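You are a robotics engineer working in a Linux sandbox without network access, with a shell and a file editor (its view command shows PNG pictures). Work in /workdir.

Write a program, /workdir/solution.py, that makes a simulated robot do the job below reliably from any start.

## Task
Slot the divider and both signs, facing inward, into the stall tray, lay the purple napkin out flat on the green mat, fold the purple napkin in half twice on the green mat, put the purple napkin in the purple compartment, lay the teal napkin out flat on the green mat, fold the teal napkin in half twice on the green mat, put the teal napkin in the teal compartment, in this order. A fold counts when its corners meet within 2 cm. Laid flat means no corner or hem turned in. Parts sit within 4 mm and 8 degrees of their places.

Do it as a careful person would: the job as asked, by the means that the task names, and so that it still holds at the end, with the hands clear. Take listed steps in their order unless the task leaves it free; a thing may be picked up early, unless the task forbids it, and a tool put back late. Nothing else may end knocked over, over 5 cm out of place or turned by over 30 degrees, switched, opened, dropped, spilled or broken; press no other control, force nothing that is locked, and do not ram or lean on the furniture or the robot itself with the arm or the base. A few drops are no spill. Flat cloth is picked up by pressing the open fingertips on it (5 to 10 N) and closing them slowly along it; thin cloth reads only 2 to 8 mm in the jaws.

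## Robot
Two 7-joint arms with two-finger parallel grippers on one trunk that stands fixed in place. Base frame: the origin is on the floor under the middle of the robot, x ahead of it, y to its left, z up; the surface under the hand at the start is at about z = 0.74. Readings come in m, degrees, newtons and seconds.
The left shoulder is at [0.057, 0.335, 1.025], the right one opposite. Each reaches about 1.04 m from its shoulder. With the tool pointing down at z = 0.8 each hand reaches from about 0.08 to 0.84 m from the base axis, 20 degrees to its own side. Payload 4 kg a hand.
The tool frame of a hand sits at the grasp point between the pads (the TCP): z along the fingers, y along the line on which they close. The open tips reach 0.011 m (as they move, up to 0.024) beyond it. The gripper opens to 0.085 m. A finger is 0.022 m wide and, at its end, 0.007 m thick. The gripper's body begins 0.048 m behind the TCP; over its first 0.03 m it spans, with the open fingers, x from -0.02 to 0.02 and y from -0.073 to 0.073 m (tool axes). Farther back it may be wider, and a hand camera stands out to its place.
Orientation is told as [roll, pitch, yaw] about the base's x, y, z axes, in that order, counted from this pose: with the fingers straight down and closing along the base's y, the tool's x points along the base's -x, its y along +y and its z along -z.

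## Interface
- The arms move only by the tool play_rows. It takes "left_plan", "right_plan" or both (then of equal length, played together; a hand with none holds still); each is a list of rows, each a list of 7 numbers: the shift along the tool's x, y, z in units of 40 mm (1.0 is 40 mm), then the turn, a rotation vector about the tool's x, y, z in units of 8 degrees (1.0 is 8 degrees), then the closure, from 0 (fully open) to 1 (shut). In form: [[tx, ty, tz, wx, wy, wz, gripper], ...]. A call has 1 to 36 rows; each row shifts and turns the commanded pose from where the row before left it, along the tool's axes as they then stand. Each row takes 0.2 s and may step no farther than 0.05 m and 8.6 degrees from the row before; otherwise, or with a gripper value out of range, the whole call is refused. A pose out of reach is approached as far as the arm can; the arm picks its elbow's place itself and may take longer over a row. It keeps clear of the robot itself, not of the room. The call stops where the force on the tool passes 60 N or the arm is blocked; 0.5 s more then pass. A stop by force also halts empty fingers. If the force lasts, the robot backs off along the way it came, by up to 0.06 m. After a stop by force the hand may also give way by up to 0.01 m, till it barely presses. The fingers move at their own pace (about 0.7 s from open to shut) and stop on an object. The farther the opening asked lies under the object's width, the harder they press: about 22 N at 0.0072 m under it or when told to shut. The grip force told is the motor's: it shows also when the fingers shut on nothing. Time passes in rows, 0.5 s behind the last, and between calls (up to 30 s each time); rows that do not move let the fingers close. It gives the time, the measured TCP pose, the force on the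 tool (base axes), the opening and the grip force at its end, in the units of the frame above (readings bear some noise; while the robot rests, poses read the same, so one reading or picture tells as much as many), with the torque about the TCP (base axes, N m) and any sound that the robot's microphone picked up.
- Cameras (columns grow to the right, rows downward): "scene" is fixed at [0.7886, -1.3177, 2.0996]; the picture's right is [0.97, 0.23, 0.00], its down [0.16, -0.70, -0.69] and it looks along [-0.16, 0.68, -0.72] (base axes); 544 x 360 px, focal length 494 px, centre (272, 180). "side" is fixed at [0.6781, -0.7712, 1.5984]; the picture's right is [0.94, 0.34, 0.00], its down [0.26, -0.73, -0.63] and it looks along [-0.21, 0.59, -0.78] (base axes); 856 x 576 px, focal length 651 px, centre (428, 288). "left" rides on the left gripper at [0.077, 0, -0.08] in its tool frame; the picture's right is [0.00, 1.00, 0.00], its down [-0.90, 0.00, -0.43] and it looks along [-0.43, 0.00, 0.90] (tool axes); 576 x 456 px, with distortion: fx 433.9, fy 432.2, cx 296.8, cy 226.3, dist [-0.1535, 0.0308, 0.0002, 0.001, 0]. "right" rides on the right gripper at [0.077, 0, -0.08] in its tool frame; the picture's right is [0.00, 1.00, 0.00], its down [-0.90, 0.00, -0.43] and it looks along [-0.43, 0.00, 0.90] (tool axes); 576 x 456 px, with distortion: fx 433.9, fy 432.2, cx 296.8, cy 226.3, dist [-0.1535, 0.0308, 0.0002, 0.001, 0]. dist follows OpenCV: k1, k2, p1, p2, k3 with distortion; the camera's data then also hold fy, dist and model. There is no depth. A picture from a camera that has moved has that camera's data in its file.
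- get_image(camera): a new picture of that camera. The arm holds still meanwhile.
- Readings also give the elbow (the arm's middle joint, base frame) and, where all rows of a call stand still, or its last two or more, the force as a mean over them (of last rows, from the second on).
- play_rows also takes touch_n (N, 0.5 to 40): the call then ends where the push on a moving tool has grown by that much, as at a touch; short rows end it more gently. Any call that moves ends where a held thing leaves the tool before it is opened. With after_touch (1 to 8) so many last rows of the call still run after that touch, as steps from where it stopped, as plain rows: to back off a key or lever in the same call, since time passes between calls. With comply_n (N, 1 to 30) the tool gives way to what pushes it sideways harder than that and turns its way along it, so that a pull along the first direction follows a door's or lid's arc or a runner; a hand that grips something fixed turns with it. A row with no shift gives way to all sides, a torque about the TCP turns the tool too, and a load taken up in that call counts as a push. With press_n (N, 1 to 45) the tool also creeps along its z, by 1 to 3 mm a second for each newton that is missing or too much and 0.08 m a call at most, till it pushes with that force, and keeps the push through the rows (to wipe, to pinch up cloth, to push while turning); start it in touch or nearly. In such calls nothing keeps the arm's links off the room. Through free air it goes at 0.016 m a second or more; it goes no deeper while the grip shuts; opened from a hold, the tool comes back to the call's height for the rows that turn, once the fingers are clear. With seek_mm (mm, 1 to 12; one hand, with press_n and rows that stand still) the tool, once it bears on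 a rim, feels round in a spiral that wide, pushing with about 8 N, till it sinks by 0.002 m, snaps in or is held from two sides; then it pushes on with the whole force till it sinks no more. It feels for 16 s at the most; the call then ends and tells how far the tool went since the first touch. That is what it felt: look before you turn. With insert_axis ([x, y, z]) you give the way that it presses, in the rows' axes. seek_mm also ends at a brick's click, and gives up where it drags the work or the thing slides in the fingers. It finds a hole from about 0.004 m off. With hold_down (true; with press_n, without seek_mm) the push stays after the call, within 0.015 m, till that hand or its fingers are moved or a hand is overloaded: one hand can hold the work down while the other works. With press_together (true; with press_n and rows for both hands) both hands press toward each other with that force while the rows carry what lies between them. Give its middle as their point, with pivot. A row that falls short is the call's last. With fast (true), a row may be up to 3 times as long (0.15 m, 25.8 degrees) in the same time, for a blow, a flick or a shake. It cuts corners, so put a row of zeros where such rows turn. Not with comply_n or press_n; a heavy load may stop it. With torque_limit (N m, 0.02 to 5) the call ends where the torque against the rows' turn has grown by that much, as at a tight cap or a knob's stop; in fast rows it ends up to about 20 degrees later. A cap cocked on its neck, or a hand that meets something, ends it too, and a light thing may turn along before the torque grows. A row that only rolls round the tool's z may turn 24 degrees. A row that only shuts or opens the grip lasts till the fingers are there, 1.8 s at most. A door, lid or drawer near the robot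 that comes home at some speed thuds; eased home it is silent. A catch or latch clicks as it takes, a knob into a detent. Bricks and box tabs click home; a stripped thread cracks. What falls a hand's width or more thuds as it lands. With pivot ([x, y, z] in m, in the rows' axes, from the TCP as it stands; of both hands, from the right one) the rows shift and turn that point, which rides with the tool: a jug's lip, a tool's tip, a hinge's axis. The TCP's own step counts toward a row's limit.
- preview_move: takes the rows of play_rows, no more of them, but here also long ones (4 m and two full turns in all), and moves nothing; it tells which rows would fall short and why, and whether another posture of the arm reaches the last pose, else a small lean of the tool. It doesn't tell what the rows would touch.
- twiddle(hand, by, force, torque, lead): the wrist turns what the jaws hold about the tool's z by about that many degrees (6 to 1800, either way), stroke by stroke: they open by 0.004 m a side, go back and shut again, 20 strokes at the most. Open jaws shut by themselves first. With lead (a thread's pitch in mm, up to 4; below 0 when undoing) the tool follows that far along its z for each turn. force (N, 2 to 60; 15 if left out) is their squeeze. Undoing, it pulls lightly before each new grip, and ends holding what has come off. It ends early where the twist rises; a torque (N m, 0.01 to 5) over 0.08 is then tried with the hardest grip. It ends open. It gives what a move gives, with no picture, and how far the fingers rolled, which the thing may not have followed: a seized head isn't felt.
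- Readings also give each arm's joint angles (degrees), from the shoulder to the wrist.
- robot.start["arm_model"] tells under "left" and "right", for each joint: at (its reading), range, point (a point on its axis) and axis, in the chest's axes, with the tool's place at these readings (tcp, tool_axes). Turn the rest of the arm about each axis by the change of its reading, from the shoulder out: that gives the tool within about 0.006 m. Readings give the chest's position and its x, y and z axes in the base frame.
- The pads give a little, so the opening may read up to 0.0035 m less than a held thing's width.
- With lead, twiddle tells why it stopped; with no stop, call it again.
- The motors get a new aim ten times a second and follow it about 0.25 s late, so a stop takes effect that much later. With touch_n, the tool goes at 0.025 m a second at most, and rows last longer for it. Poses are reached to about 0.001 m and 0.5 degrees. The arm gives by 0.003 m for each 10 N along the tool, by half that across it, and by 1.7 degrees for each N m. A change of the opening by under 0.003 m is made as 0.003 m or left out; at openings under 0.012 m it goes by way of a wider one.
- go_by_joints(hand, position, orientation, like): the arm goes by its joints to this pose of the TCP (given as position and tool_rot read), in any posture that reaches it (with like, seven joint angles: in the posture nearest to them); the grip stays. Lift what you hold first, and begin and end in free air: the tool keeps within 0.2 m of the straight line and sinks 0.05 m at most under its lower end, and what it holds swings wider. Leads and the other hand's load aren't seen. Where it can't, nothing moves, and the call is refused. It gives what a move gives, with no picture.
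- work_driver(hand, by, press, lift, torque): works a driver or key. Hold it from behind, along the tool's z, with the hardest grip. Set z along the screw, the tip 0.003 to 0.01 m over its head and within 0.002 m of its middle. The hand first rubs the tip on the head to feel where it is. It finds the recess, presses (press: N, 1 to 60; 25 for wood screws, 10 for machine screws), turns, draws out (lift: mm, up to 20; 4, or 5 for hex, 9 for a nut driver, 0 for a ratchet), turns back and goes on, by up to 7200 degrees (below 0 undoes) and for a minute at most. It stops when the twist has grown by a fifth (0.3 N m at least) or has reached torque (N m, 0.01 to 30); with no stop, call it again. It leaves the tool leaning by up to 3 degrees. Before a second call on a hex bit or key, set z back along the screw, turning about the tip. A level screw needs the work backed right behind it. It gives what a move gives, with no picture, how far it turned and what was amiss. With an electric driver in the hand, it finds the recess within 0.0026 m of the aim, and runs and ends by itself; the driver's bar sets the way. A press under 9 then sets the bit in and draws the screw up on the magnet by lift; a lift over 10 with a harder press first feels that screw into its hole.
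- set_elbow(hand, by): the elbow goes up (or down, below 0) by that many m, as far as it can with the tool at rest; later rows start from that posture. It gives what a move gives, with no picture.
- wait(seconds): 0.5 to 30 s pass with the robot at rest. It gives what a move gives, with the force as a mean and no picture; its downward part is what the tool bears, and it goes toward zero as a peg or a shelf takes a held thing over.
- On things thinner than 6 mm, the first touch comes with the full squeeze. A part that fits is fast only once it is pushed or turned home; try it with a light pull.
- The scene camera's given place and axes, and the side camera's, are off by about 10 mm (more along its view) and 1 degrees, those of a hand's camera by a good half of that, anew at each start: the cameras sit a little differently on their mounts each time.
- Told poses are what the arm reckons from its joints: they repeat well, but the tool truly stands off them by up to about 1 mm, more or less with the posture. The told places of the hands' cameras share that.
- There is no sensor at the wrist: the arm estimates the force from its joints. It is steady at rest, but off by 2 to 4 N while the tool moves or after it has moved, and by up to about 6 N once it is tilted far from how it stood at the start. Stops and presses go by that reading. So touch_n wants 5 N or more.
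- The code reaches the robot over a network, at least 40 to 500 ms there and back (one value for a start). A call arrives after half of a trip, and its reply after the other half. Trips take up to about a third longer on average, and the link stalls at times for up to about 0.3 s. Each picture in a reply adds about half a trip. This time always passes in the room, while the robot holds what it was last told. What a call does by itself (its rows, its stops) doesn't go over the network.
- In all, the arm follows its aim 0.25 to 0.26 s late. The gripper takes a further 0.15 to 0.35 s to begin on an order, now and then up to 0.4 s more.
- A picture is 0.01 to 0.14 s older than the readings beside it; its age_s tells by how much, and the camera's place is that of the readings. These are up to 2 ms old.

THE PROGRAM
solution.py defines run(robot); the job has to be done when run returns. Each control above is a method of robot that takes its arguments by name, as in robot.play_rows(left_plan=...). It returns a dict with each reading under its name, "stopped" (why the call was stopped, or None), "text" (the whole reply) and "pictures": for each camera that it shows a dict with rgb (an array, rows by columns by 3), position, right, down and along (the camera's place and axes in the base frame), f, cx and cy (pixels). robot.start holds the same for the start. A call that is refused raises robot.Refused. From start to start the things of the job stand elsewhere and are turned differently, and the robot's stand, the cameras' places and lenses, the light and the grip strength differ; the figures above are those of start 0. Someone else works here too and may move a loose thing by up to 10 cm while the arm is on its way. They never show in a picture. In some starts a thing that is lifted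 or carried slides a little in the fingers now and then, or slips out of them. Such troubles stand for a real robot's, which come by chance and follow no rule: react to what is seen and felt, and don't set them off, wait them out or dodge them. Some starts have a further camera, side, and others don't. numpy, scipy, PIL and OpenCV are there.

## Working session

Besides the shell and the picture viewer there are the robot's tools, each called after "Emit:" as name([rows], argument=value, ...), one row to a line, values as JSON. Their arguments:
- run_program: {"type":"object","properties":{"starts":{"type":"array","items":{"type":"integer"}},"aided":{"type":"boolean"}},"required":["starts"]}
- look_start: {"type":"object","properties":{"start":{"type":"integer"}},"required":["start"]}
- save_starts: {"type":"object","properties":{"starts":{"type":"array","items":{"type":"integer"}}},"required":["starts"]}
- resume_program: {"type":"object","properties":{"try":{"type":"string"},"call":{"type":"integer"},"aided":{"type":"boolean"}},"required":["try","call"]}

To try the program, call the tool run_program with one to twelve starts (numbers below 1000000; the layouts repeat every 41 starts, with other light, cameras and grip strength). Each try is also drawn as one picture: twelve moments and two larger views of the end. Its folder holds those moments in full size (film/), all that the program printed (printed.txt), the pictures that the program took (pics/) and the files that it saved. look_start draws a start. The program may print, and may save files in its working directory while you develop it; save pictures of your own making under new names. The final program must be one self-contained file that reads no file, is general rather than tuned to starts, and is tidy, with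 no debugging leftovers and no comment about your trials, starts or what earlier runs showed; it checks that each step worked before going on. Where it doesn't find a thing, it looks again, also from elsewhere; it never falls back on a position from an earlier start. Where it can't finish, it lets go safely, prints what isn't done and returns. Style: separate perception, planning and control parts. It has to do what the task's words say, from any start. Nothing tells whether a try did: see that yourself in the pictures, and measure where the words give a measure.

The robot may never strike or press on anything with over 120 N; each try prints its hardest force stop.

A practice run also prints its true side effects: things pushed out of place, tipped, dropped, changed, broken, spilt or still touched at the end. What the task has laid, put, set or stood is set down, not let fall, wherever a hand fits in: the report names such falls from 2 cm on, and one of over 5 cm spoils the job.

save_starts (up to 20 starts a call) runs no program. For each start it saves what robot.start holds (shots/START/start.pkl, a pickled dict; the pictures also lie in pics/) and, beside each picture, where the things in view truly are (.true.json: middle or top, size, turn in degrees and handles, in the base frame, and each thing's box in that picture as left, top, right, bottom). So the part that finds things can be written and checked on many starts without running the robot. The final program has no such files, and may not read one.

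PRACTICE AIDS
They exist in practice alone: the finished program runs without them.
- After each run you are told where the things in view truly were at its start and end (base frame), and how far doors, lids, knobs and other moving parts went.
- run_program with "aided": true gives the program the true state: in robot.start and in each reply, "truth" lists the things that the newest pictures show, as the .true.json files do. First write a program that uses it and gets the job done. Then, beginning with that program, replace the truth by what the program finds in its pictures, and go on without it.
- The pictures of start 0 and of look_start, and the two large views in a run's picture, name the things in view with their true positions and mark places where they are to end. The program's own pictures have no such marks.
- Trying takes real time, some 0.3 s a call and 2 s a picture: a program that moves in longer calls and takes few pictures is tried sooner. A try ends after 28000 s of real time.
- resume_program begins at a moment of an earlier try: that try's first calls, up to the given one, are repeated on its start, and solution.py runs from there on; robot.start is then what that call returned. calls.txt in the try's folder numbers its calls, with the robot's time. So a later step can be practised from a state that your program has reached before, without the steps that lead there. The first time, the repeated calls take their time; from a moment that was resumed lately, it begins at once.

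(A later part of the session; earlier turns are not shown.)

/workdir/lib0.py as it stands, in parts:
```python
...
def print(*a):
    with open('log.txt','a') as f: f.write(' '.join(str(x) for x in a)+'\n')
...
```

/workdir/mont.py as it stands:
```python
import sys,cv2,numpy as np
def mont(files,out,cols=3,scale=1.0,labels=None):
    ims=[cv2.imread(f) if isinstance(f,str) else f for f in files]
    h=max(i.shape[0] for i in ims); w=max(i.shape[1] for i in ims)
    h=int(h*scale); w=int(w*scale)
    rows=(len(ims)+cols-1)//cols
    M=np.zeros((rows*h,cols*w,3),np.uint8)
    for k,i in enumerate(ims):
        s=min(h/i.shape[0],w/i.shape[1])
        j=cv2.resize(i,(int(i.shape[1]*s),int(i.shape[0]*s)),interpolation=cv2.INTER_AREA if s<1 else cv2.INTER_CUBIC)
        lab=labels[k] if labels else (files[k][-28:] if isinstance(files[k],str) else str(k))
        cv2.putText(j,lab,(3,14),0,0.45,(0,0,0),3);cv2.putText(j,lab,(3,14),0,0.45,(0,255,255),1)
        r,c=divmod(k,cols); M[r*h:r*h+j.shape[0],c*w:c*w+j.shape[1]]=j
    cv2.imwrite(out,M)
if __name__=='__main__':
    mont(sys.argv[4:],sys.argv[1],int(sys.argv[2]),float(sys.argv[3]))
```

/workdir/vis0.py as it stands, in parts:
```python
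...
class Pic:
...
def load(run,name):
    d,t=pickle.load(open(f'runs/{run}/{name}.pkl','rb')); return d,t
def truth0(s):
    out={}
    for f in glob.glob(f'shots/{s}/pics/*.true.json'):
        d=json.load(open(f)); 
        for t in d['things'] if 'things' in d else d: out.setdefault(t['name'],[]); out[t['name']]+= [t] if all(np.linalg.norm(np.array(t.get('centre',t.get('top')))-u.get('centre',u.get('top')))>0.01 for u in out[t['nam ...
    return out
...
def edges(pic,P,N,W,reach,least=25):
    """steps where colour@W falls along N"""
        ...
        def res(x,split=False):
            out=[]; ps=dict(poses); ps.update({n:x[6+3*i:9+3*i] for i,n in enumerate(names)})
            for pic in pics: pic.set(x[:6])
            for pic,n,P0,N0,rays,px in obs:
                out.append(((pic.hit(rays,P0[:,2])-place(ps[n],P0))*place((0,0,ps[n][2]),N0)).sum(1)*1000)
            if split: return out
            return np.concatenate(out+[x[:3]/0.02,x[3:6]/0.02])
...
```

```bash
mkdir -p /workdir/src && cd /workdir && cat > src/a_head.py <<'E'
"""Fit out the stall tray, fold both napkins on the mat and put each in its compartment.

The file has four parts: perception (pictures to places), planning (places to tool
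paths), control (tool paths to robot calls) and the job, which chains and checks them.
Lengths are in metres and angles in degrees, in the base frame unless said otherwise.
"""
from dataclasses import dataclass

import cv2
import numpy as np
from scipy.ndimage import gaussian_filter1d
from scipy.optimize import least_squares
from scipy.spatial.transform import Rotation

# ======================================================================================
# Shapes of the things and of the robot
# ======================================================================================

TABLE = 0.74
MAT_SIZE = (0.36, 0.44)
MAT_GRID = 0.05
NAPKIN = 0.28

# The tray's own x runs from the purple end to the sign rail.
TRAY_SIZE = (0.406, 0.196)
TRAY_INSIDE = (-0.197, 0.179, 0.092)
TRAY_FLOOR = 0.745
TRAY_RIM = 0.774
FELT_SIZE = (0.1766, 0.168)
FELT_X = {"purple": -0.1062, "teal": 0.0888}
COMPARTMENT_X = {"purple": -0.104, "teal": 0.086}

# The block in which the parts stand at first; its own x runs from the signs to the divider.
BLOCK_SIZE = (0.076, 0.2)
BLOCK_TOP = 0.76

HANDS = ("left", "right")
SIDE = {"left": 1, "right": -1}
FINGERS_DOWN = np.diag([-1.0, 1.0, -1.0])
FULL_OPENING = 0.085
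FINGER_WIDTH = 0.022
FINGER_THICKNESS = 0.007
CAMERA_PLACE = np.array([0.077, 0.0, -0.08])
CAMERA_TILT = 25.5

X, Y, Z = np.eye(3)


class Trouble(Exception):
    """A step did not work."""


def turn_about_z(degrees):
    return Rotation.from_euler("z", degrees, degrees=True).as_matrix()


def tip_reach(opening):
    """How far the fingertips reach beyond the TCP at this opening."""
    return 0.024 - 0.0125 * (opening / FULL_OPENING) ** 3


@dataclass(frozen=True)
class Place:
    """Where a thing lies on the table and how it is turned."""
    x: float
    y: float
    yaw: float = 0.0

    @property
    def axes(self):
        return turn_about_z(self.yaw)

    def at(self, x=0.0, y=0.0, z=TABLE):
        return self.to_base(np.array([x, y, z]))

    def to_base(self, points):
        return points @ self.axes.T + [self.x, self.y, 0.0]

    def to_own(self, points):
        return (points - np.array([self.x, self.y, 0.0])) @ self.axes

    def shifted(self, x=0.0, y=0.0):
        return Place(*self.at(x, y)[:2], self.yaw)

    def distance(self, other):
        return float(np.hypot(self.x - other.x, self.y - other.y))

E
cat > src/b_see.py <<'E'

# ======================================================================================
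# Perception
# ======================================================================================

# Weights on log(R, G, B) that tell a surface from what lies around it.
GREENER = np.array([-1.0, 1.0, 0.0])
BLUER = np.array([-1.0, 0.0, 1.0])
MORE_PURPLE = np.array([0.0, -1.0, 1.0])
BRIGHTER = np.ones(3) / 3
DARK_LEVEL = 15.0


class Picture:
    """One picture with the camera's projection, corrected by the camera's true seat on its mount."""

    def __init__(self, data, mount=np.zeros(6), cast=np.zeros(3)):
        self.rgb = np.asarray(data["rgb"], np.float32)
        self.log = (np.log(self.rgb + DARK_LEVEL) - cast).astype(np.float32)
        self.told_place = np.array(data["position"], float)
        self.told_axes = np.array([data["right"], data["down"], data["along"]], float).T
        self.focal = np.array([data["f"], data.get("fy", data["f"])], float)
        self.centre = np.array([data["cx"], data["cy"]], float)
        self.distortion = np.array(data.get("dist", np.zeros(5)), float)
        self.clear = np.ones(self.rgb.shape[:2], np.uint8)
        self.set_mount(mount)

    def set_mount(self, mount):
        self.place = self.told_place + self.told_axes @ mount[:3]
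        self.axes = self.told_axes @ Rotation.from_rotvec(mount[3:]).as_matrix()

    def hide_fingers(self):
        """Leave out the dark shapes that reach in from the lower border of a hand's picture."""
        value = cv2.GaussianBlur(self.rgb, (0, 0), 1.5).max(axis=2)
        half = len(value) // 2
        dark = (value < 0.42 * np.median(value[:half])).astype(np.uint8)
        dark[:half] = 0
        dark = cv2.morphologyEx(dark, cv2.MORPH_OPEN, np.ones((7, 7), np.uint8))
        _, labels = cv2.connectedComponents(dark)
        fingers = np.isin(labels, labels[-1][labels[-1] > 0]).astype(np.uint8)
        self.clear = 1 - cv2.dilate(fingers, np.ones((45, 71), np.uint8))

    def from_tool(self, points):
        """Base-frame places of points that are given in the tool frame of this camera's hand."""
        sin, cos = np.sin(np.radians(CAMERA_TILT)), np.cos(np.radians(CAMERA_TILT))
        camera_axes = np.array([[0, 1, 0], [-cos, 0, -sin], [-sin, 0, cos]]).T
        return (points - CAMERA_PLACE) @ camera_axes @ self.told_axes.T + self.told_place

    def project(self, points):
        seen = (points - self.place) @ self.axes
        depth = np.maximum(seen[..., 2], 1e-3)
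        x, y = seen[..., 0] / depth, seen[..., 1] / depth
        r2 = np.minimum(x * x + y * y, 1.5)
        k1, k2, p1, p2, k3 = self.distortion
        gain = 1 + r2 * (k1 + r2 * (k2 + r2 * k3))
        bent = np.stack([x * gain + 2 * p1 * x * y + p2 * (r2 + 2 * x * x),
                         y * gain + p1 * (r2 + 2 * y * y) + 2 * p2 * x * y], axis=-1)
        return bent * self.focal + self.centre

    def read(self, pixels, with_fingers=False):
        """Log colours at a grid of pixels, and where they are to be trusted."""
        u, v = pixels[..., 0].astype(np.float32), pixels[..., 1].astype(np.float32)
        clear = np.ones_like(self.clear) if with_fingers else self.clear
        seen = cv2.remap(clear[:-1, :-1], u - 0.5, v - 0.5, cv2.INTER_NEAREST) > 0
        return cv2.remap(self.log, u, v, cv2.INTER_LINEAR, borderMode=cv2.BORDER_REPLICATE), seen


class TopView:
    """A picture redrawn as a map of a level plane: rows run along the place's x, columns along its y."""

    def __init__(self, picture, place, size, cell, z=TABLE):
        self.place, self.cell = place, cell
        self.xs, self.ys = (np.arange(-round(s / 2 / cell), round(s / 2 / cell) + 1) * cell for s in size)
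        x, y = np.meshgrid(self.xs, self.ys, indexing="ij")
        self.points = place.to_base(np.stack([x, y, np.full_like(x, z)], axis=-1))
        self.log, self.seen = picture.read(picture.project(self.points))

    def tints(self):
        """Green over red, blue over green, and brightness."""
        log = cv2.GaussianBlur(self.log, (0, 0), 1.0)
        return log @ GREENER, log @ MORE_PURPLE, log @ BRIGHTER

    def best_match(self, patches, yaws, rim=0.02):
        """Best place and its score (up to 1) for rectangles, each given as (mask, x offset, size)."""
        reach = max(abs(offset) + np.hypot(*size) / 2 for _, offset, size in patches) + 2 * rim
        steps = np.arange(-int(reach / self.cell), int(reach / self.cell) + 1) * self.cell
        grid = np.stack(np.meshgrid(steps, steps, indexing="ij"), axis=-1)
        best = (-np.inf, None)
        for yaw in yaws:
            own = grid @ turn_about_z(yaw)[:2, :2]
            score = 0
            for mask, offset, size in patches:
                beyond = np.max(np.abs(own - [offset, 0]) - np.array(size) / 2, axis=-1)
                inside = np.clip(0.5 - beyond / self.cell, 0, 1)
                around = (beyond < rim) * (1 - inside)
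                kernel = (inside / inside.sum() - 0.5 * around / around.sum()).astype(np.float32)
                field = np.where(self.seen, mask, 0.4).astype(np.float32)
                score = score + cv2.filter2D(field, -1, kernel, borderType=cv2.BORDER_CONSTANT) / len(patches)
            i, j = np.unravel_index(np.argmax(score), score.shape)
            if score[i, j] > best[0]:
                best = (float(score[i, j]), Place(*self.points[i, j, :2], self.place.yaw + yaw))
        return best[1], best[0]


@dataclass
class Marks:
    """Points on the edges or drawn lines of a thing, in its own frame."""
    points: np.ndarray
    along: np.ndarray
    outward: np.ndarray
    weights: np.ndarray

    @staticmethod
    def line(start, end, outward, weights, spacing=0.008):
        start, end = np.array(start, float), np.array(end, float)
        length = np.linalg.norm(end - start)
        points = np.linspace(start, end, int(length / spacing) + 2)
        return Marks(points, *(np.tile(v, (len(points), 1)) for v in ((end - start) / length, outward, weights)))

    @staticmethod
    def outline(size, z, weights, x=0.0, margin=0.008, spacing=0.008):
        sides = []
        for outward, along, depth, length in ((X, Y, *size), (-X, Y, *size), (Y, X, *size[::-1]), (-Y, X, *size[::-1])):
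            middle, half = np.array([x, 0, z]) + outward * depth / 2, along * (length / 2 - margin)
            sides.append(Marks.line(middle - half, middle + half, outward, weights, spacing))
        return Marks.join(sides)

    @staticmethod
    def join(parts):
        return Marks(*(np.concatenate([getattr(p, name) for p in parts])
                       for name in ("points", "along", "outward", "weights")))

    def only(self, keep):
        return Marks(self.points[keep], self.along[keep], self.outward[keep], self.weights[keep])


@dataclass
class Sighting:
    """Where marks were found in a picture, and the direction across them there."""
    picture: Picture
    marks: Marks
    pixels: np.ndarray
    across: np.ndarray
    scale: np.ndarray

    def misfit(self, to_base):
        """Pixels by which the marks, so placed, lie outside of where they were found."""
        return np.sum((self.picture.project(to_base(self.marks.points)) - self.pixels) * self.across, axis=1)


def sight(picture, marks, to_base, reach, least=0.2, drawn=False, smear=3, with_fingers=False):
    """Search across each mark for the strongest colour step, or for a bright drawn line."""
    pixels = picture.project(to_base(marks.points))
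    along = picture.project(to_base(marks.points + 0.001 * marks.along)) - pixels
    along /= np.linalg.norm(along, axis=1, keepdims=True) + 1e-9
    across = along[:, ::-1] * [1, -1]
    scale = np.sum((picture.project(to_base(marks.points + 0.001 * marks.outward)) - pixels) * across, axis=1) / 0.001
    across, scale = across * np.sign(scale)[:, None], np.abs(scale)
    height, width = picture.clear.shape
    keep = np.all((pixels > -40) & (pixels < [width + 40, height + 40]), axis=1) & (scale > 100)
    marks, pixels, along, across, scale = marks.only(keep), pixels[keep], along[keep], across[keep], scale[keep]
    if not keep.any():
        return Sighting(picture, marks, pixels, across, scale)

    flank = 8
    steps = np.arange(-int(2 * reach * scale.max()) - flank - 2, int(2 * reach * scale.max()) + flank + 3) * 0.5
    line = pixels[:, None] + steps[None, :, None] * across[:, None]
    profile, seen = 0, True
    for shift in range(-smear, smear + 1):
        log, clear = picture.read(line + shift * along[:, None], with_fingers)
        profile, seen = profile + np.einsum("ijk,ik->ij", log, marks.weights) / (2 * smear + 1), seen & clear
    seen = cv2.erode(seen.astype(np.uint8), np.ones((1, 2 * flank + 1), np.uint8), borderValue=0) > 0
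    seen &= np.abs(steps) <= reach * scale[:, None] + 0.5
    response = -gaussian_filter1d(profile, 2.0, axis=1, order=2 if drawn else 1, mode="nearest")
    peak = np.clip(np.argmax(np.where(seen, response, -np.inf), axis=1), flank, len(steps) - flank - 1)
    rows = np.arange(len(peak))
    before, top, after = (response[rows, peak + k] for k in (-1, 0, 1))
    inner, outer = profile[rows, peak - flank + 2], profile[rows, peak + flank - 2]
    contrast = profile[rows, peak] - np.maximum(inner, outer) if drawn else inner - outer
    found = seen[rows, peak] & (top >= before) & (top >= after) & (contrast > least)
    offset = steps[peak] + 0.25 * (before - after) / np.minimum(before - 2 * top + after, -1e-9)
    return Sighting(picture, marks.only(found), (pixels + offset[:, None] * across)[found], across[found], scale[found])


def fit_place(picture, marks_at, guess, reaches, least=0.2):
    """Refine a place from edges. Gives it with the share of the marks that bear it out in x and in y."""
    place = guess
    for reach in reaches:
        marks = marks_at(place)
        found = sight(picture, marks, place.to_base, reach, least)
        start = np.array([place.x, place.y, place.yaw])

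        def misfit(v):
            return np.r_[found.misfit(Place(*v).to_base), (v - start) * [30, 30, 0.05]]

        fit = least_squares(misfit, start, loss="cauchy", f_scale=max(0.7, 250 * reach), x_scale=[0.001, 0.001, 0.5])
        place = Place(*fit.x)
    agree = np.abs(found.marks.outward[np.abs(fit.fun[:-3]) < 0.001 * found.scale]).sum(axis=0)
    return place, int(min(agree[:2]))


# ---- Camera calibration on the mat ---------------------------------------------------

MAT_EDGES = Marks.outline(MAT_SIZE, TABLE, GREENER)
MAT_LINES = Marks.join(
    [Marks.line([i * MAT_GRID, -0.175, TABLE], [i * MAT_GRID, 0.175, TABLE], X, BRIGHTER, 0.051) for i in range(-3, 4)]
    + [Marks.line([-0.125, j * MAT_GRID, TABLE], [0.125, j * MAT_GRID, TABLE], Y, BRIGHTER, 0.051) for j in range(-4, 5)])
MAT_TINT = (0.34, -0.16)


def finger_marks(opening):
    """The outline of both open fingertips, in the tool frame."""
    tip, front, lines = FINGER['tip'], FINGER['front'], []
    for side in (-1, 1):
        pad = side * (opening / 2 + FINGER['pad'])
        lines += [Marks.line([front, pad + side * 0.002, tip], [front, pad + side * 0.005, tip], Z, -GREENER, 0.0005),
                  Marks.line([-0.007, pad, tip], [0.007, pad, tip], -side * Y, -GREENER, 0.002),
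                  Marks.line([-FINGER['back'], pad, tip - 0.02], [-FINGER['back'], pad, tip - 0.004], -side * Y, -GREENER, 0.002)]
    return Marks.join(lines)


FINGER = dict(tip=0.011, front=0.011, back=0.011, pad=0.0)


def calibrate(pictures, mat, opening):
    """A hand camera's seat on its mount and the mat's place, from pictures of the mat under a turning wrist."""
    def placed(v):
        lean = Rotation.from_rotvec([v[10], v[11], 0]).as_matrix()
        return lambda points: Place(*v[6:9]).to_base((points - TABLE * Z) @ lean.T + (TABLE + v[9]) * Z)

    values = np.r_[np.zeros(6), mat.x, mat.y, mat.yaw, np.zeros(3)]
    doubt = np.array([0.01] * 3 + [0.02] * 3 + [1, 1, 100] + [0.0005, 0.001, 0.001])
    prior = values.copy()
    for reach in (0.035, 0.015, 0.005, 0.003, 0.002):
        on_mat = [sight(p, MAT_EDGES, placed(values), reach, 0.3) for p in pictures]
        on_tool = []
        if reach < 0.01:
            on_mat += [sight(p, MAT_LINES, placed(values), reach, 0.025, drawn=True, smear=20) for p in pictures]
        if reach < 0.005:
            on_tool = [sight(p, finger_marks(opening), p.from_tool, reach, 0.15, with_fingers=True) for p in pictures]

        def misfit(v):
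            for picture in pictures:
                picture.set_mount(v[:6])
            return np.concatenate([s.misfit(placed(v)) for s in on_mat]
                                  + [0.5 * s.misfit(s.picture.from_tool) for s in on_tool] + [(v - prior) / doubt])

        values = least_squares(misfit, values, loss="cauchy", f_scale=max(0.6, 150 * reach),
                               x_scale=np.minimum(doubt, [0.01] * 8 + [1] * 4)).x
        errors = np.abs(misfit(values))
    DEBUG.update(on_tool=on_tool, on_mat=on_mat, values=values, errors=errors, placed=placed)
    if np.sum(errors < 1.0) < max(250, 0.6 * len(errors)):
        raise Trouble("the hand camera's pictures of the mat do not agree")
    return values[:6], Place(*values[6:9])


DEBUG = {}
E
cat > t_cal.py <<'E'
import sys,time,os
exec(open('src/a_head.py').read()+open('src/b_see.py').read())
from vis0 import load,truth0,glob
np.set_printoptions(suppress=True,linewidth=200,precision=2)
for kv in sys.argv[1:]: k,v=kv.split('='); FINGER[k]=float(v)
out=[];fe=[];res={}
for r in sorted(os.path.basename(r) for r in glob.glob('runs/022*')):
    s=int(r.split('start')[1]); m=np.array(truth0(s)['green mat'][0]['top'])
    for h in 'rl':
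        pics=[Picture(load(r,'k%s%d'%(h,k))[0]) for k in range(3)]
        for p in pics: p.hide_fingers()
        e=np.random.RandomState(s).normal(size=3)*[.006,.006,1]; t=time.time()
        try: mo,mat=calibrate(pics,Place(m[0]+e[0],m[1]+e[1],e[2]),0.0853)
        except Trouble: print('FAIL',r,h); continue
        res[s,h]=(mo,(mat.x,mat.y,mat.yaw)); v=DEBUG['values']; f=[]
        for k in range(3):
            f.append(np.median(np.concatenate([(q.misfit(q.picture.from_tool)/q.scale)[np.abs(q.marks.along[:,[1,0,2][k]])>.5] for q in DEBUG['on_tool']]))*1000)
        out.append([*mo[:3]*1000,*np.degrees(mo[3:]),(mat.x-m[0])*1000,(mat.y-m[1])*1000,mat.yaw,v[9]*1000,*np.degrees(v[10:]),*f,np.median(DEBUG['errors']),np.mean(DEBUG['errors']<1),len(DEBUG['errors']),time.time()-t])
        if len(sys.argv)<2: print(s,h,np.array(out[-1])[6:])
out=np.array(out); print(out.mean(0)); print(out.std(0))
import pickle; pickle.dump(res,open('v/cal022.pkl','wb'))
E
python t_cal.py
```

```text
0 r [  0.15   0.02  -0.36  -0.74   0.23  -0.31  -0.17   0.14   0.18   0.25   0.99 543.     0.36]
FAIL 022_start0 l
FAIL 022_start1 r
FAIL 022_start1 l
10 r [  0.75  -0.68  -1.35  -4.07   0.09  -0.22  -0.07   0.08   0.87   0.17   0.96 520.     0.27]
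10 l [ -0.21   0.99   0.78  -2.18   0.17  -0.1    0.62  -0.01   0.06   0.17   0.96 473.     0.33]
FAIL 022_start13 r
13 l [  0.16 -19.91   0.23  -2.32   0.08  -0.      nan   0.01    nan   0.2    0.99 368.     0.39]
15 r [ -1.07  -2.15  -0.05  -1.16   0.01  -0.1     nan  -0.01   0.14   0.22   0.99 437.     0.28]
15 l [ -0.89  -1.07  -0.01  -0.79  -0.03  -0.03   0.1   -0.09   0.37   0.2    0.98 457.     0.28]
18 r [ -0.36  -0.67   0.85  -1.07   0.04  -0.13   0.23  -0.03   0.11   0.18   0.97 464.     0.27]
18 l [ -0.54  -0.3    0.16  -1.35  -0.01  -0.1    0.09   0.01   0.5    0.19   0.97 481.     0.28]
FAIL 022_start2 r
2 l [  0.56 -19.25   0.44  -0.     0.04  -0.09    nan    nan  -1.36   0.22   0.98 362.     0.39]
FAIL 022_start22 r
FAIL 022_start22 l
30 r [ -0.24   1.33   0.41  -1.52   0.17  -0.11   0.06  -0.08   0.43   0.22   0.96 468.     0.32]
30 l [ -0.66   0.4   -0.08  -1.28   0.09  -0.03   0.17  -0.03   0.54   0.18   0.97 438.     0.32]
4 r [ -0.33  -0.14  -0.2   -1.47   0.13  -0.1    0.25  -0.12   0.53   0.23   0.96 466.     0.3 ]
4 l [  0.24   0.02   1.12  -1.2   -0.03  -0.02   0.09  -0.03   0.07   0.2    0.97 447.     0.27]
5 r [  0.5    0.11   0.25  -1.17   0.01  -0.19  -0.39   0.23   0.11   0.23   0.99 517.     0.36]
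5 l [  0.67  -0.73   1.48  -1.24  -0.12  -0.13  -0.02  -0.01   0.06   0.18   0.98 476.     0.34]
8 r [  0.02  -1.03   0.31  -0.56   0.04  -0.05   1.29  -0.1    0.14   0.25   0.95 498.     0.35]
8 l [ -0.14  -0.21   1.27  -1.32  -0.04   0.     0.07  -0.03   0.02   0.14   0.99 449.     0.29]
[ -0.6    1.18  -0.     0.1    0.02  -0.36  -0.08  -2.55   0.31  -1.38   0.05  -0.1     nan    nan    nan   0.2    0.97 462.59   0.32]
[ 2.77  5.2   7.97  0.38  0.28  0.6   0.52  6.27  0.66  0.85  0.09  0.08   nan   nan   nan  0.03  0.01 45.65  0.04]
numpy/_core/fromnumeric.py:3860: RuntimeWarning: Mean of empty slice.
  return _methods._mean(a, axis=axis, dtype=dtype,
numpy/_core/_methods.py:144: RuntimeWarning: invalid value encountered in scalar divide
  ret = ret.dtype.type(ret / rcount)
```

```bash
cd /workdir && cat > t_draw.py <<'E'
import sys,time,os
exec(open('src/a_head.py').read()+open('src/b_see.py').read())
from vis0 import load,truth0,glob
from mont import mont
fs=[]
for s,h in[(1,'r'),(5,'l')]:
    r='022_start%d'%s; m=np.array(truth0(s)['green mat'][0]['top'])
    pics=[Picture(load(r,'k%s%d'%(h,k))[0]) for k in range(3)]
    for p in pics: p.hide_fingers()
    try: calibrate(pics,Place(m[0],m[1],0),0.0853)
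    except Trouble: print('fail')
    for p in pics:
        im=(p.rgb*(0.6+0.4*p.clear[...,None])).astype(np.uint8)[...,::-1].copy()
        for q in DEBUG['on_tool']+DEBUG['on_mat']:
            if q.picture is p:
                for u in q.pixels: cv2.circle(im,tuple(np.round(u).astype(int)),1,(0,0,255),-1)
        for u in p.project(p.from_tool(finger_marks(0.0853).points)): im[int(round(u[1])),int(round(u[0]))]=(0,255,255)
        fs.append('v/d%d.png'%len(fs)); cv2.imwrite(fs[-1],im)
mont(fs,'v/m.png',3,1.0,['']*6)
E
python t_draw.py
```

```text
fail
```

View /workdir/v/m.png

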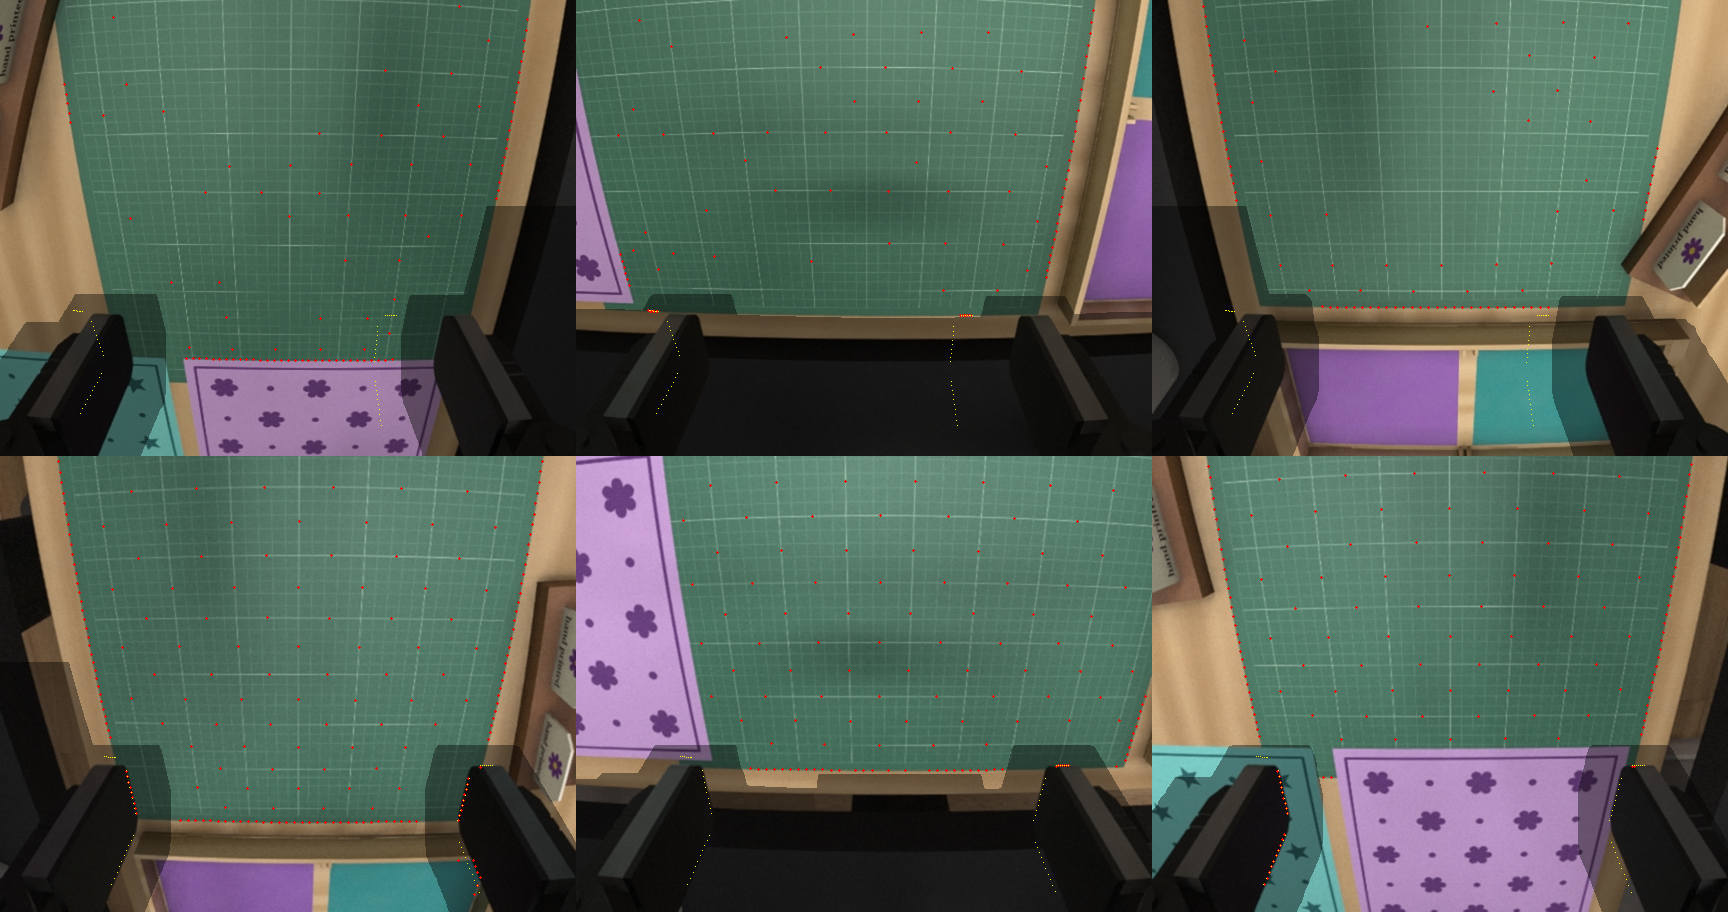

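```bash
cd /workdir && for f in runs/020_* runs/021_*; do grep -E '^(FOLD1|FOLD2|FINAL|#)' $f/log.txt | sed -E 's/ top / t/; s/^FOLD1.* t/F1 t/; s/^FINAL.* MAX/FIN/; s/^FOLD2/F2/; s/ MAX//' | tr '\n' ' ' | sed 's/# /\n/g' | grep F2 | sed "s/^/${f:5:3}_${f:14} /"; done | cut -c1-150; python -c "
from mont import mont
L=[('34','p02'),('34','p1e'),('34','p2e'),('34','p_33'),('36','t02'),('36','t1e'),('36','t2e'),('36','t_33')]
mont(['runs/021_start%s/%s.png'%l for l in L],'v/m.png',4,0.75,[a+b for a,b in L])"
```

```text
020_20 purple F 0 V 0 F1 t9 0.53 [1 2] F2 (-1,0,1) (4,-4,0) (-1,3,1) (0,1,1) t22 0.24 10 FIN 11 
020_20 teal F 2 V 1 F1 t6 0.54 [142 146] F2 (-23,41,19) (9,-13,0) (13,-14,24) (0,-12,26) t28 0.16 67 FIN 67 
020_21 purple F 1 V 1 F1 t10 0.53 [3 3] F2 (-4,0,2) (3,-4,0) (-1,2,1) (2,3,1) t22 0.25 8 FIN 19 
020_21 teal F 3 V 2 F1 t13 0.47 [2 8] F2 (-3,-1,2) (2,-4,0) (-1,3,1) (2,4,1) t14 0.22 9 FIN 34 
020_22 purple F 2 V 2 F1 t18 0.36 [15 27] F2 (3,7,4) (-1,-16,0) (0,11,3) (-1,-4,1) t30 0.15 28 
020_23 purple F 3 V 0 F1 t42 0.31 [ 16 130] F2 (-34,-44,77) (40,37,2) (20,33,18) (-25,-27,66) t77 0.18 134 FIN 134 
020_23 teal F 1 V 1 F1 t62 0.32 [22 99] F2 (11,-22,33) (-86,5,0) (55,36,0) (19,-18,26) t62 0.2 145 FIN 145 
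020_24 purple F 0 V 1 F1 t12 0.5 [5 8] F2 (-4,1,1) (-1,-4,0) (1,0,0) (3,1,1) t18 0.25 8 FIN 10 
020_24 teal F 2 V 2 F1 t4 0.54 [142 151] F2 (-82,133,0) (-68,-138,0) (83,-98,0) (66,104,0) t5 0.49 [151 157] FIN [146 152] 
020_25 purple F 1 V 2 F1 t10 0.53 [0 1] F2 (-1,-4,1) (-2,-2,0) (1,6,1) (2,0,1) t24 0.24 10 FIN 15 
020_25 teal F 3 V 0 F1 t41 0.35 [ 23 165] F2 (-43,31,7) (20,-24,0) (-3,-9,2) (26,1,6) t37 0.2 85 FIN 82 
020_27 purple F 2 V 0 F1 t12 0.36 [ 3 25] F2 (-7,2,1) (15,-7,0) (-9,0,0) (0,6,0) t20 0.18 25 FIN 23 
020_27 teal F 0 V 1 F1 t10 0.5 [1 2] F2 (-13,-6,1) (14,-1,0) (-2,3,0) (0,4,1) t47 0.24 28 FIN 25 
020_28 purple F 3 V 1 F1 t12 0.45 [ 6 10] F2 (-7,3,1) (0,-6,0) (2,0,1) (3,4,1) t21 0.23 12 FIN 13 
020_28 teal F 1 V 2 F1 t13 0.45 [1 3] F2 (1,5,2) (-3,-8,0) (-2,1,1) (3,1,1) t17 0.23 14 
020_29 purple F 0 V 2 F1 t12 0.49 [3 8] F2 (-1,0,2) (-5,-11,1) (4,11,1) (2,-1,1) t12 0.25 24 
020_31 purple F 1 V 0 F1 t8 0.53 [2 2] F2 (-5,0,2) (0,-4,0) (-1,-1,1) (6,7,1) t19 0.25 13 FIN 19 
020_31 teal F 3 V 1 F1 t12 0.46 [ 4 10] F2 (4,3,3) (-2,-5,0) (-3,2,1) (0,0,1) t26 0.22 11 FIN 11 
020_32 purple F 2 V 1 F1 t12 0.48 [2 4] F2 (-4,-1,2) (3,-4,0) (-3,1,1) (4,3,1) t18 0.25 9 FIN 82 
020_32 teal F 0 V 2 F1 t18 0.47 [3 4] F2 (-6,0,2) (-4,-5,0) (0,-4,1) (11,10,1) t26 0.22 22 
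020_33 purple F 3 V 2 F1 t16 0.39 [ 9 13] F2 (-41,-10,7) (-11,-12,19) (-31,-17,8) (83,39,0) t59 0.2 134 FIN 125 
020_33 teal F 1 V 0 F1 t10 0.53 [1 1] F2 (-2,0,1) (10,-2,0) (-6,3,0) (0,-1,1) t20 0.25 17 FIN 17 
021_0 purple F 1 V 1 TR 0 F1 t10 0.5 [1 2] F2 (-1,0,1) (0,-8,0) (1,4,1) (0,2,1) t23 0.25 13 FIN 10 
021_0 teal F 2 V 0 TR 2 F1 t13 0.46 [13 21] F2 (2,0,9) (9,-4,0) (-9,-2,12) (-3,6,8) t23 0.2 22 FIN 23 
021_2 purple F 2 V 0 TR 2 F1 t11 0.48 [ 4 11] F2 (-7,0,1) (4,1,0) (-2,-4,1) (5,4,1) t17 0.24 13 FIN 33 
021_2 teal F 0 V 1 TR 0 F1 t9 0.52 [1 4] F2 (-4,0,5) (1,-4,0) (1,1,1) (1,3,5) t22 0.26 8 FIN 10 
021_34 purple F 0 V 0 TR 0 F1 t18 0.45 [ 1 10] F2 (-7,0,1) (1,-2,0) (-1,-1,1) (7,4,1) t22 0.24 15 FIN 19 
021_34 teal F 1 V 1 TR 2 F1 t9 0.48 [ 4 11] F2 (-6,0,1) (-2,-2,0) (-1,-3,1) (9,4,1) t17 0.24 15 FIN 28 
021_35 purple F 0 V 0 TR 1 F1 t11 0.46 [3 9] F2 (0,1,2) (4,-5,0) (-5,-1,1) (1,6,1) t15 0.24 12 FIN 32 
021_35 teal F 1 V 1 TR 3 F1 t12 0.5 [2 5] F2 (-16,-7,1) (5,-5,0) (20,12,0) (-10,1,0) t19 0.24 42 FIN 44 
021_36 purple F 0 V 1 TR 2 F1 t9 0.5 [1 2] F2 (-2,1,2) (0,-6,0) (0,2,1) (3,3,2) t23 0.25 10 FIN 23 
021_36 teal F 1 V 0 TR 0 F1 t8 0.51 [1 4] F2 (-4,0,1) (2,-4,0) (-2,0,1) (3,3,1) t21 0.25 8 FIN 10 
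021_37 purple F 0 V 1 TR 3 F1 t11 0.52 [2 3] F2 (-9,-10,4) (-7,-6,5) (2,8,8) (14,7,8) t30 0.24 29 FIN 37 
021_37 teal F 1 V 0 TR 1 F1 t10 0.51 [1 1] F2 (0,1,1) (-1,-5,0) (0,3,0) (1,1,1) t21 0.25 8 FIN 15 
021_38 purple F 1 V 0 TR 1 F1 t10 0.51 [2 3] F2 (-6,2,2) (3,-7,0) (1,-3,1) (1,8,1) t29 0.24 15 FIN 19 
021_39 purple F 1 V 0 TR 2 F1 t8 0.52 [1 2] F2 (-3,-1,3) (-2,-4,0) (2,2,1) (4,2,2) t33 0.24 10 FIN 46 
021_39 teal F 2 V 1 TR 0 F1 t13 0.42 [ 5 19] F2 (-4,-2,1) (8,-4,0) (-13,-6,0) (8,12,0) t20 0.21 29 FIN 43 
021_40 purple F 1 V 1 TR 3 F1 t8 0.51 [1 1] F2 (-4,0,1) (1,-3,0) (3,1,1) (-1,2,1) t20 0.25 8 FIN 15 
021_40 teal F 2 V 0 TR 1 F1 t8 0.43 [4 9] F2 (-8,-1,0) (-1,-3,0) (0,-3,1) (9,7,1) t18 0.22 19 FIN 58 
021_5 purple F 2 V 0 TR 3 F1 t12 0.48 [5 5] F2 (3,0,1) (2,-5,0) (-6,3,1) (1,0,1) t24 0.23 12 FIN 13 
021_5 teal F 0 V 1 TR 1 F1 t7 0.52 [1 6] F2 (-2,-2,2) (3,-2,0) (-1,0,1) (1,3,1) t22 0.25 7 FIN 64 
021_6 purple F 2 V 1 TR 0 F1 t14 0.42 [1 3] F2 (0,4,1) (-1,-9,0) (-3,1,0) (4,4,1) t19 0.21 13 FIN 14 
021_6 teal F 0 V 0 TR 2 F1 t13 0.51 [ 8 17] F2 (-1,4,2) (-2,-5,0) (2,2,1) (1,-1,1) t22 0.24 10 FIN 36 
021_7 purple F 2 V 1 TR 1 F1 t12 0.49 [1 2] F2 (0,2,2) (-2,-6,0) (-3,-1,1) (5,7,1) t19 0.25 16 FIN 73 
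021_7 teal F 0 V 0 TR 3 F1 t10 0.52 [4 6] F2 (1,2,1) (3,-3,0) (-4,-3,1) (0,4,1) t17 0.24 8 FIN 22 
```

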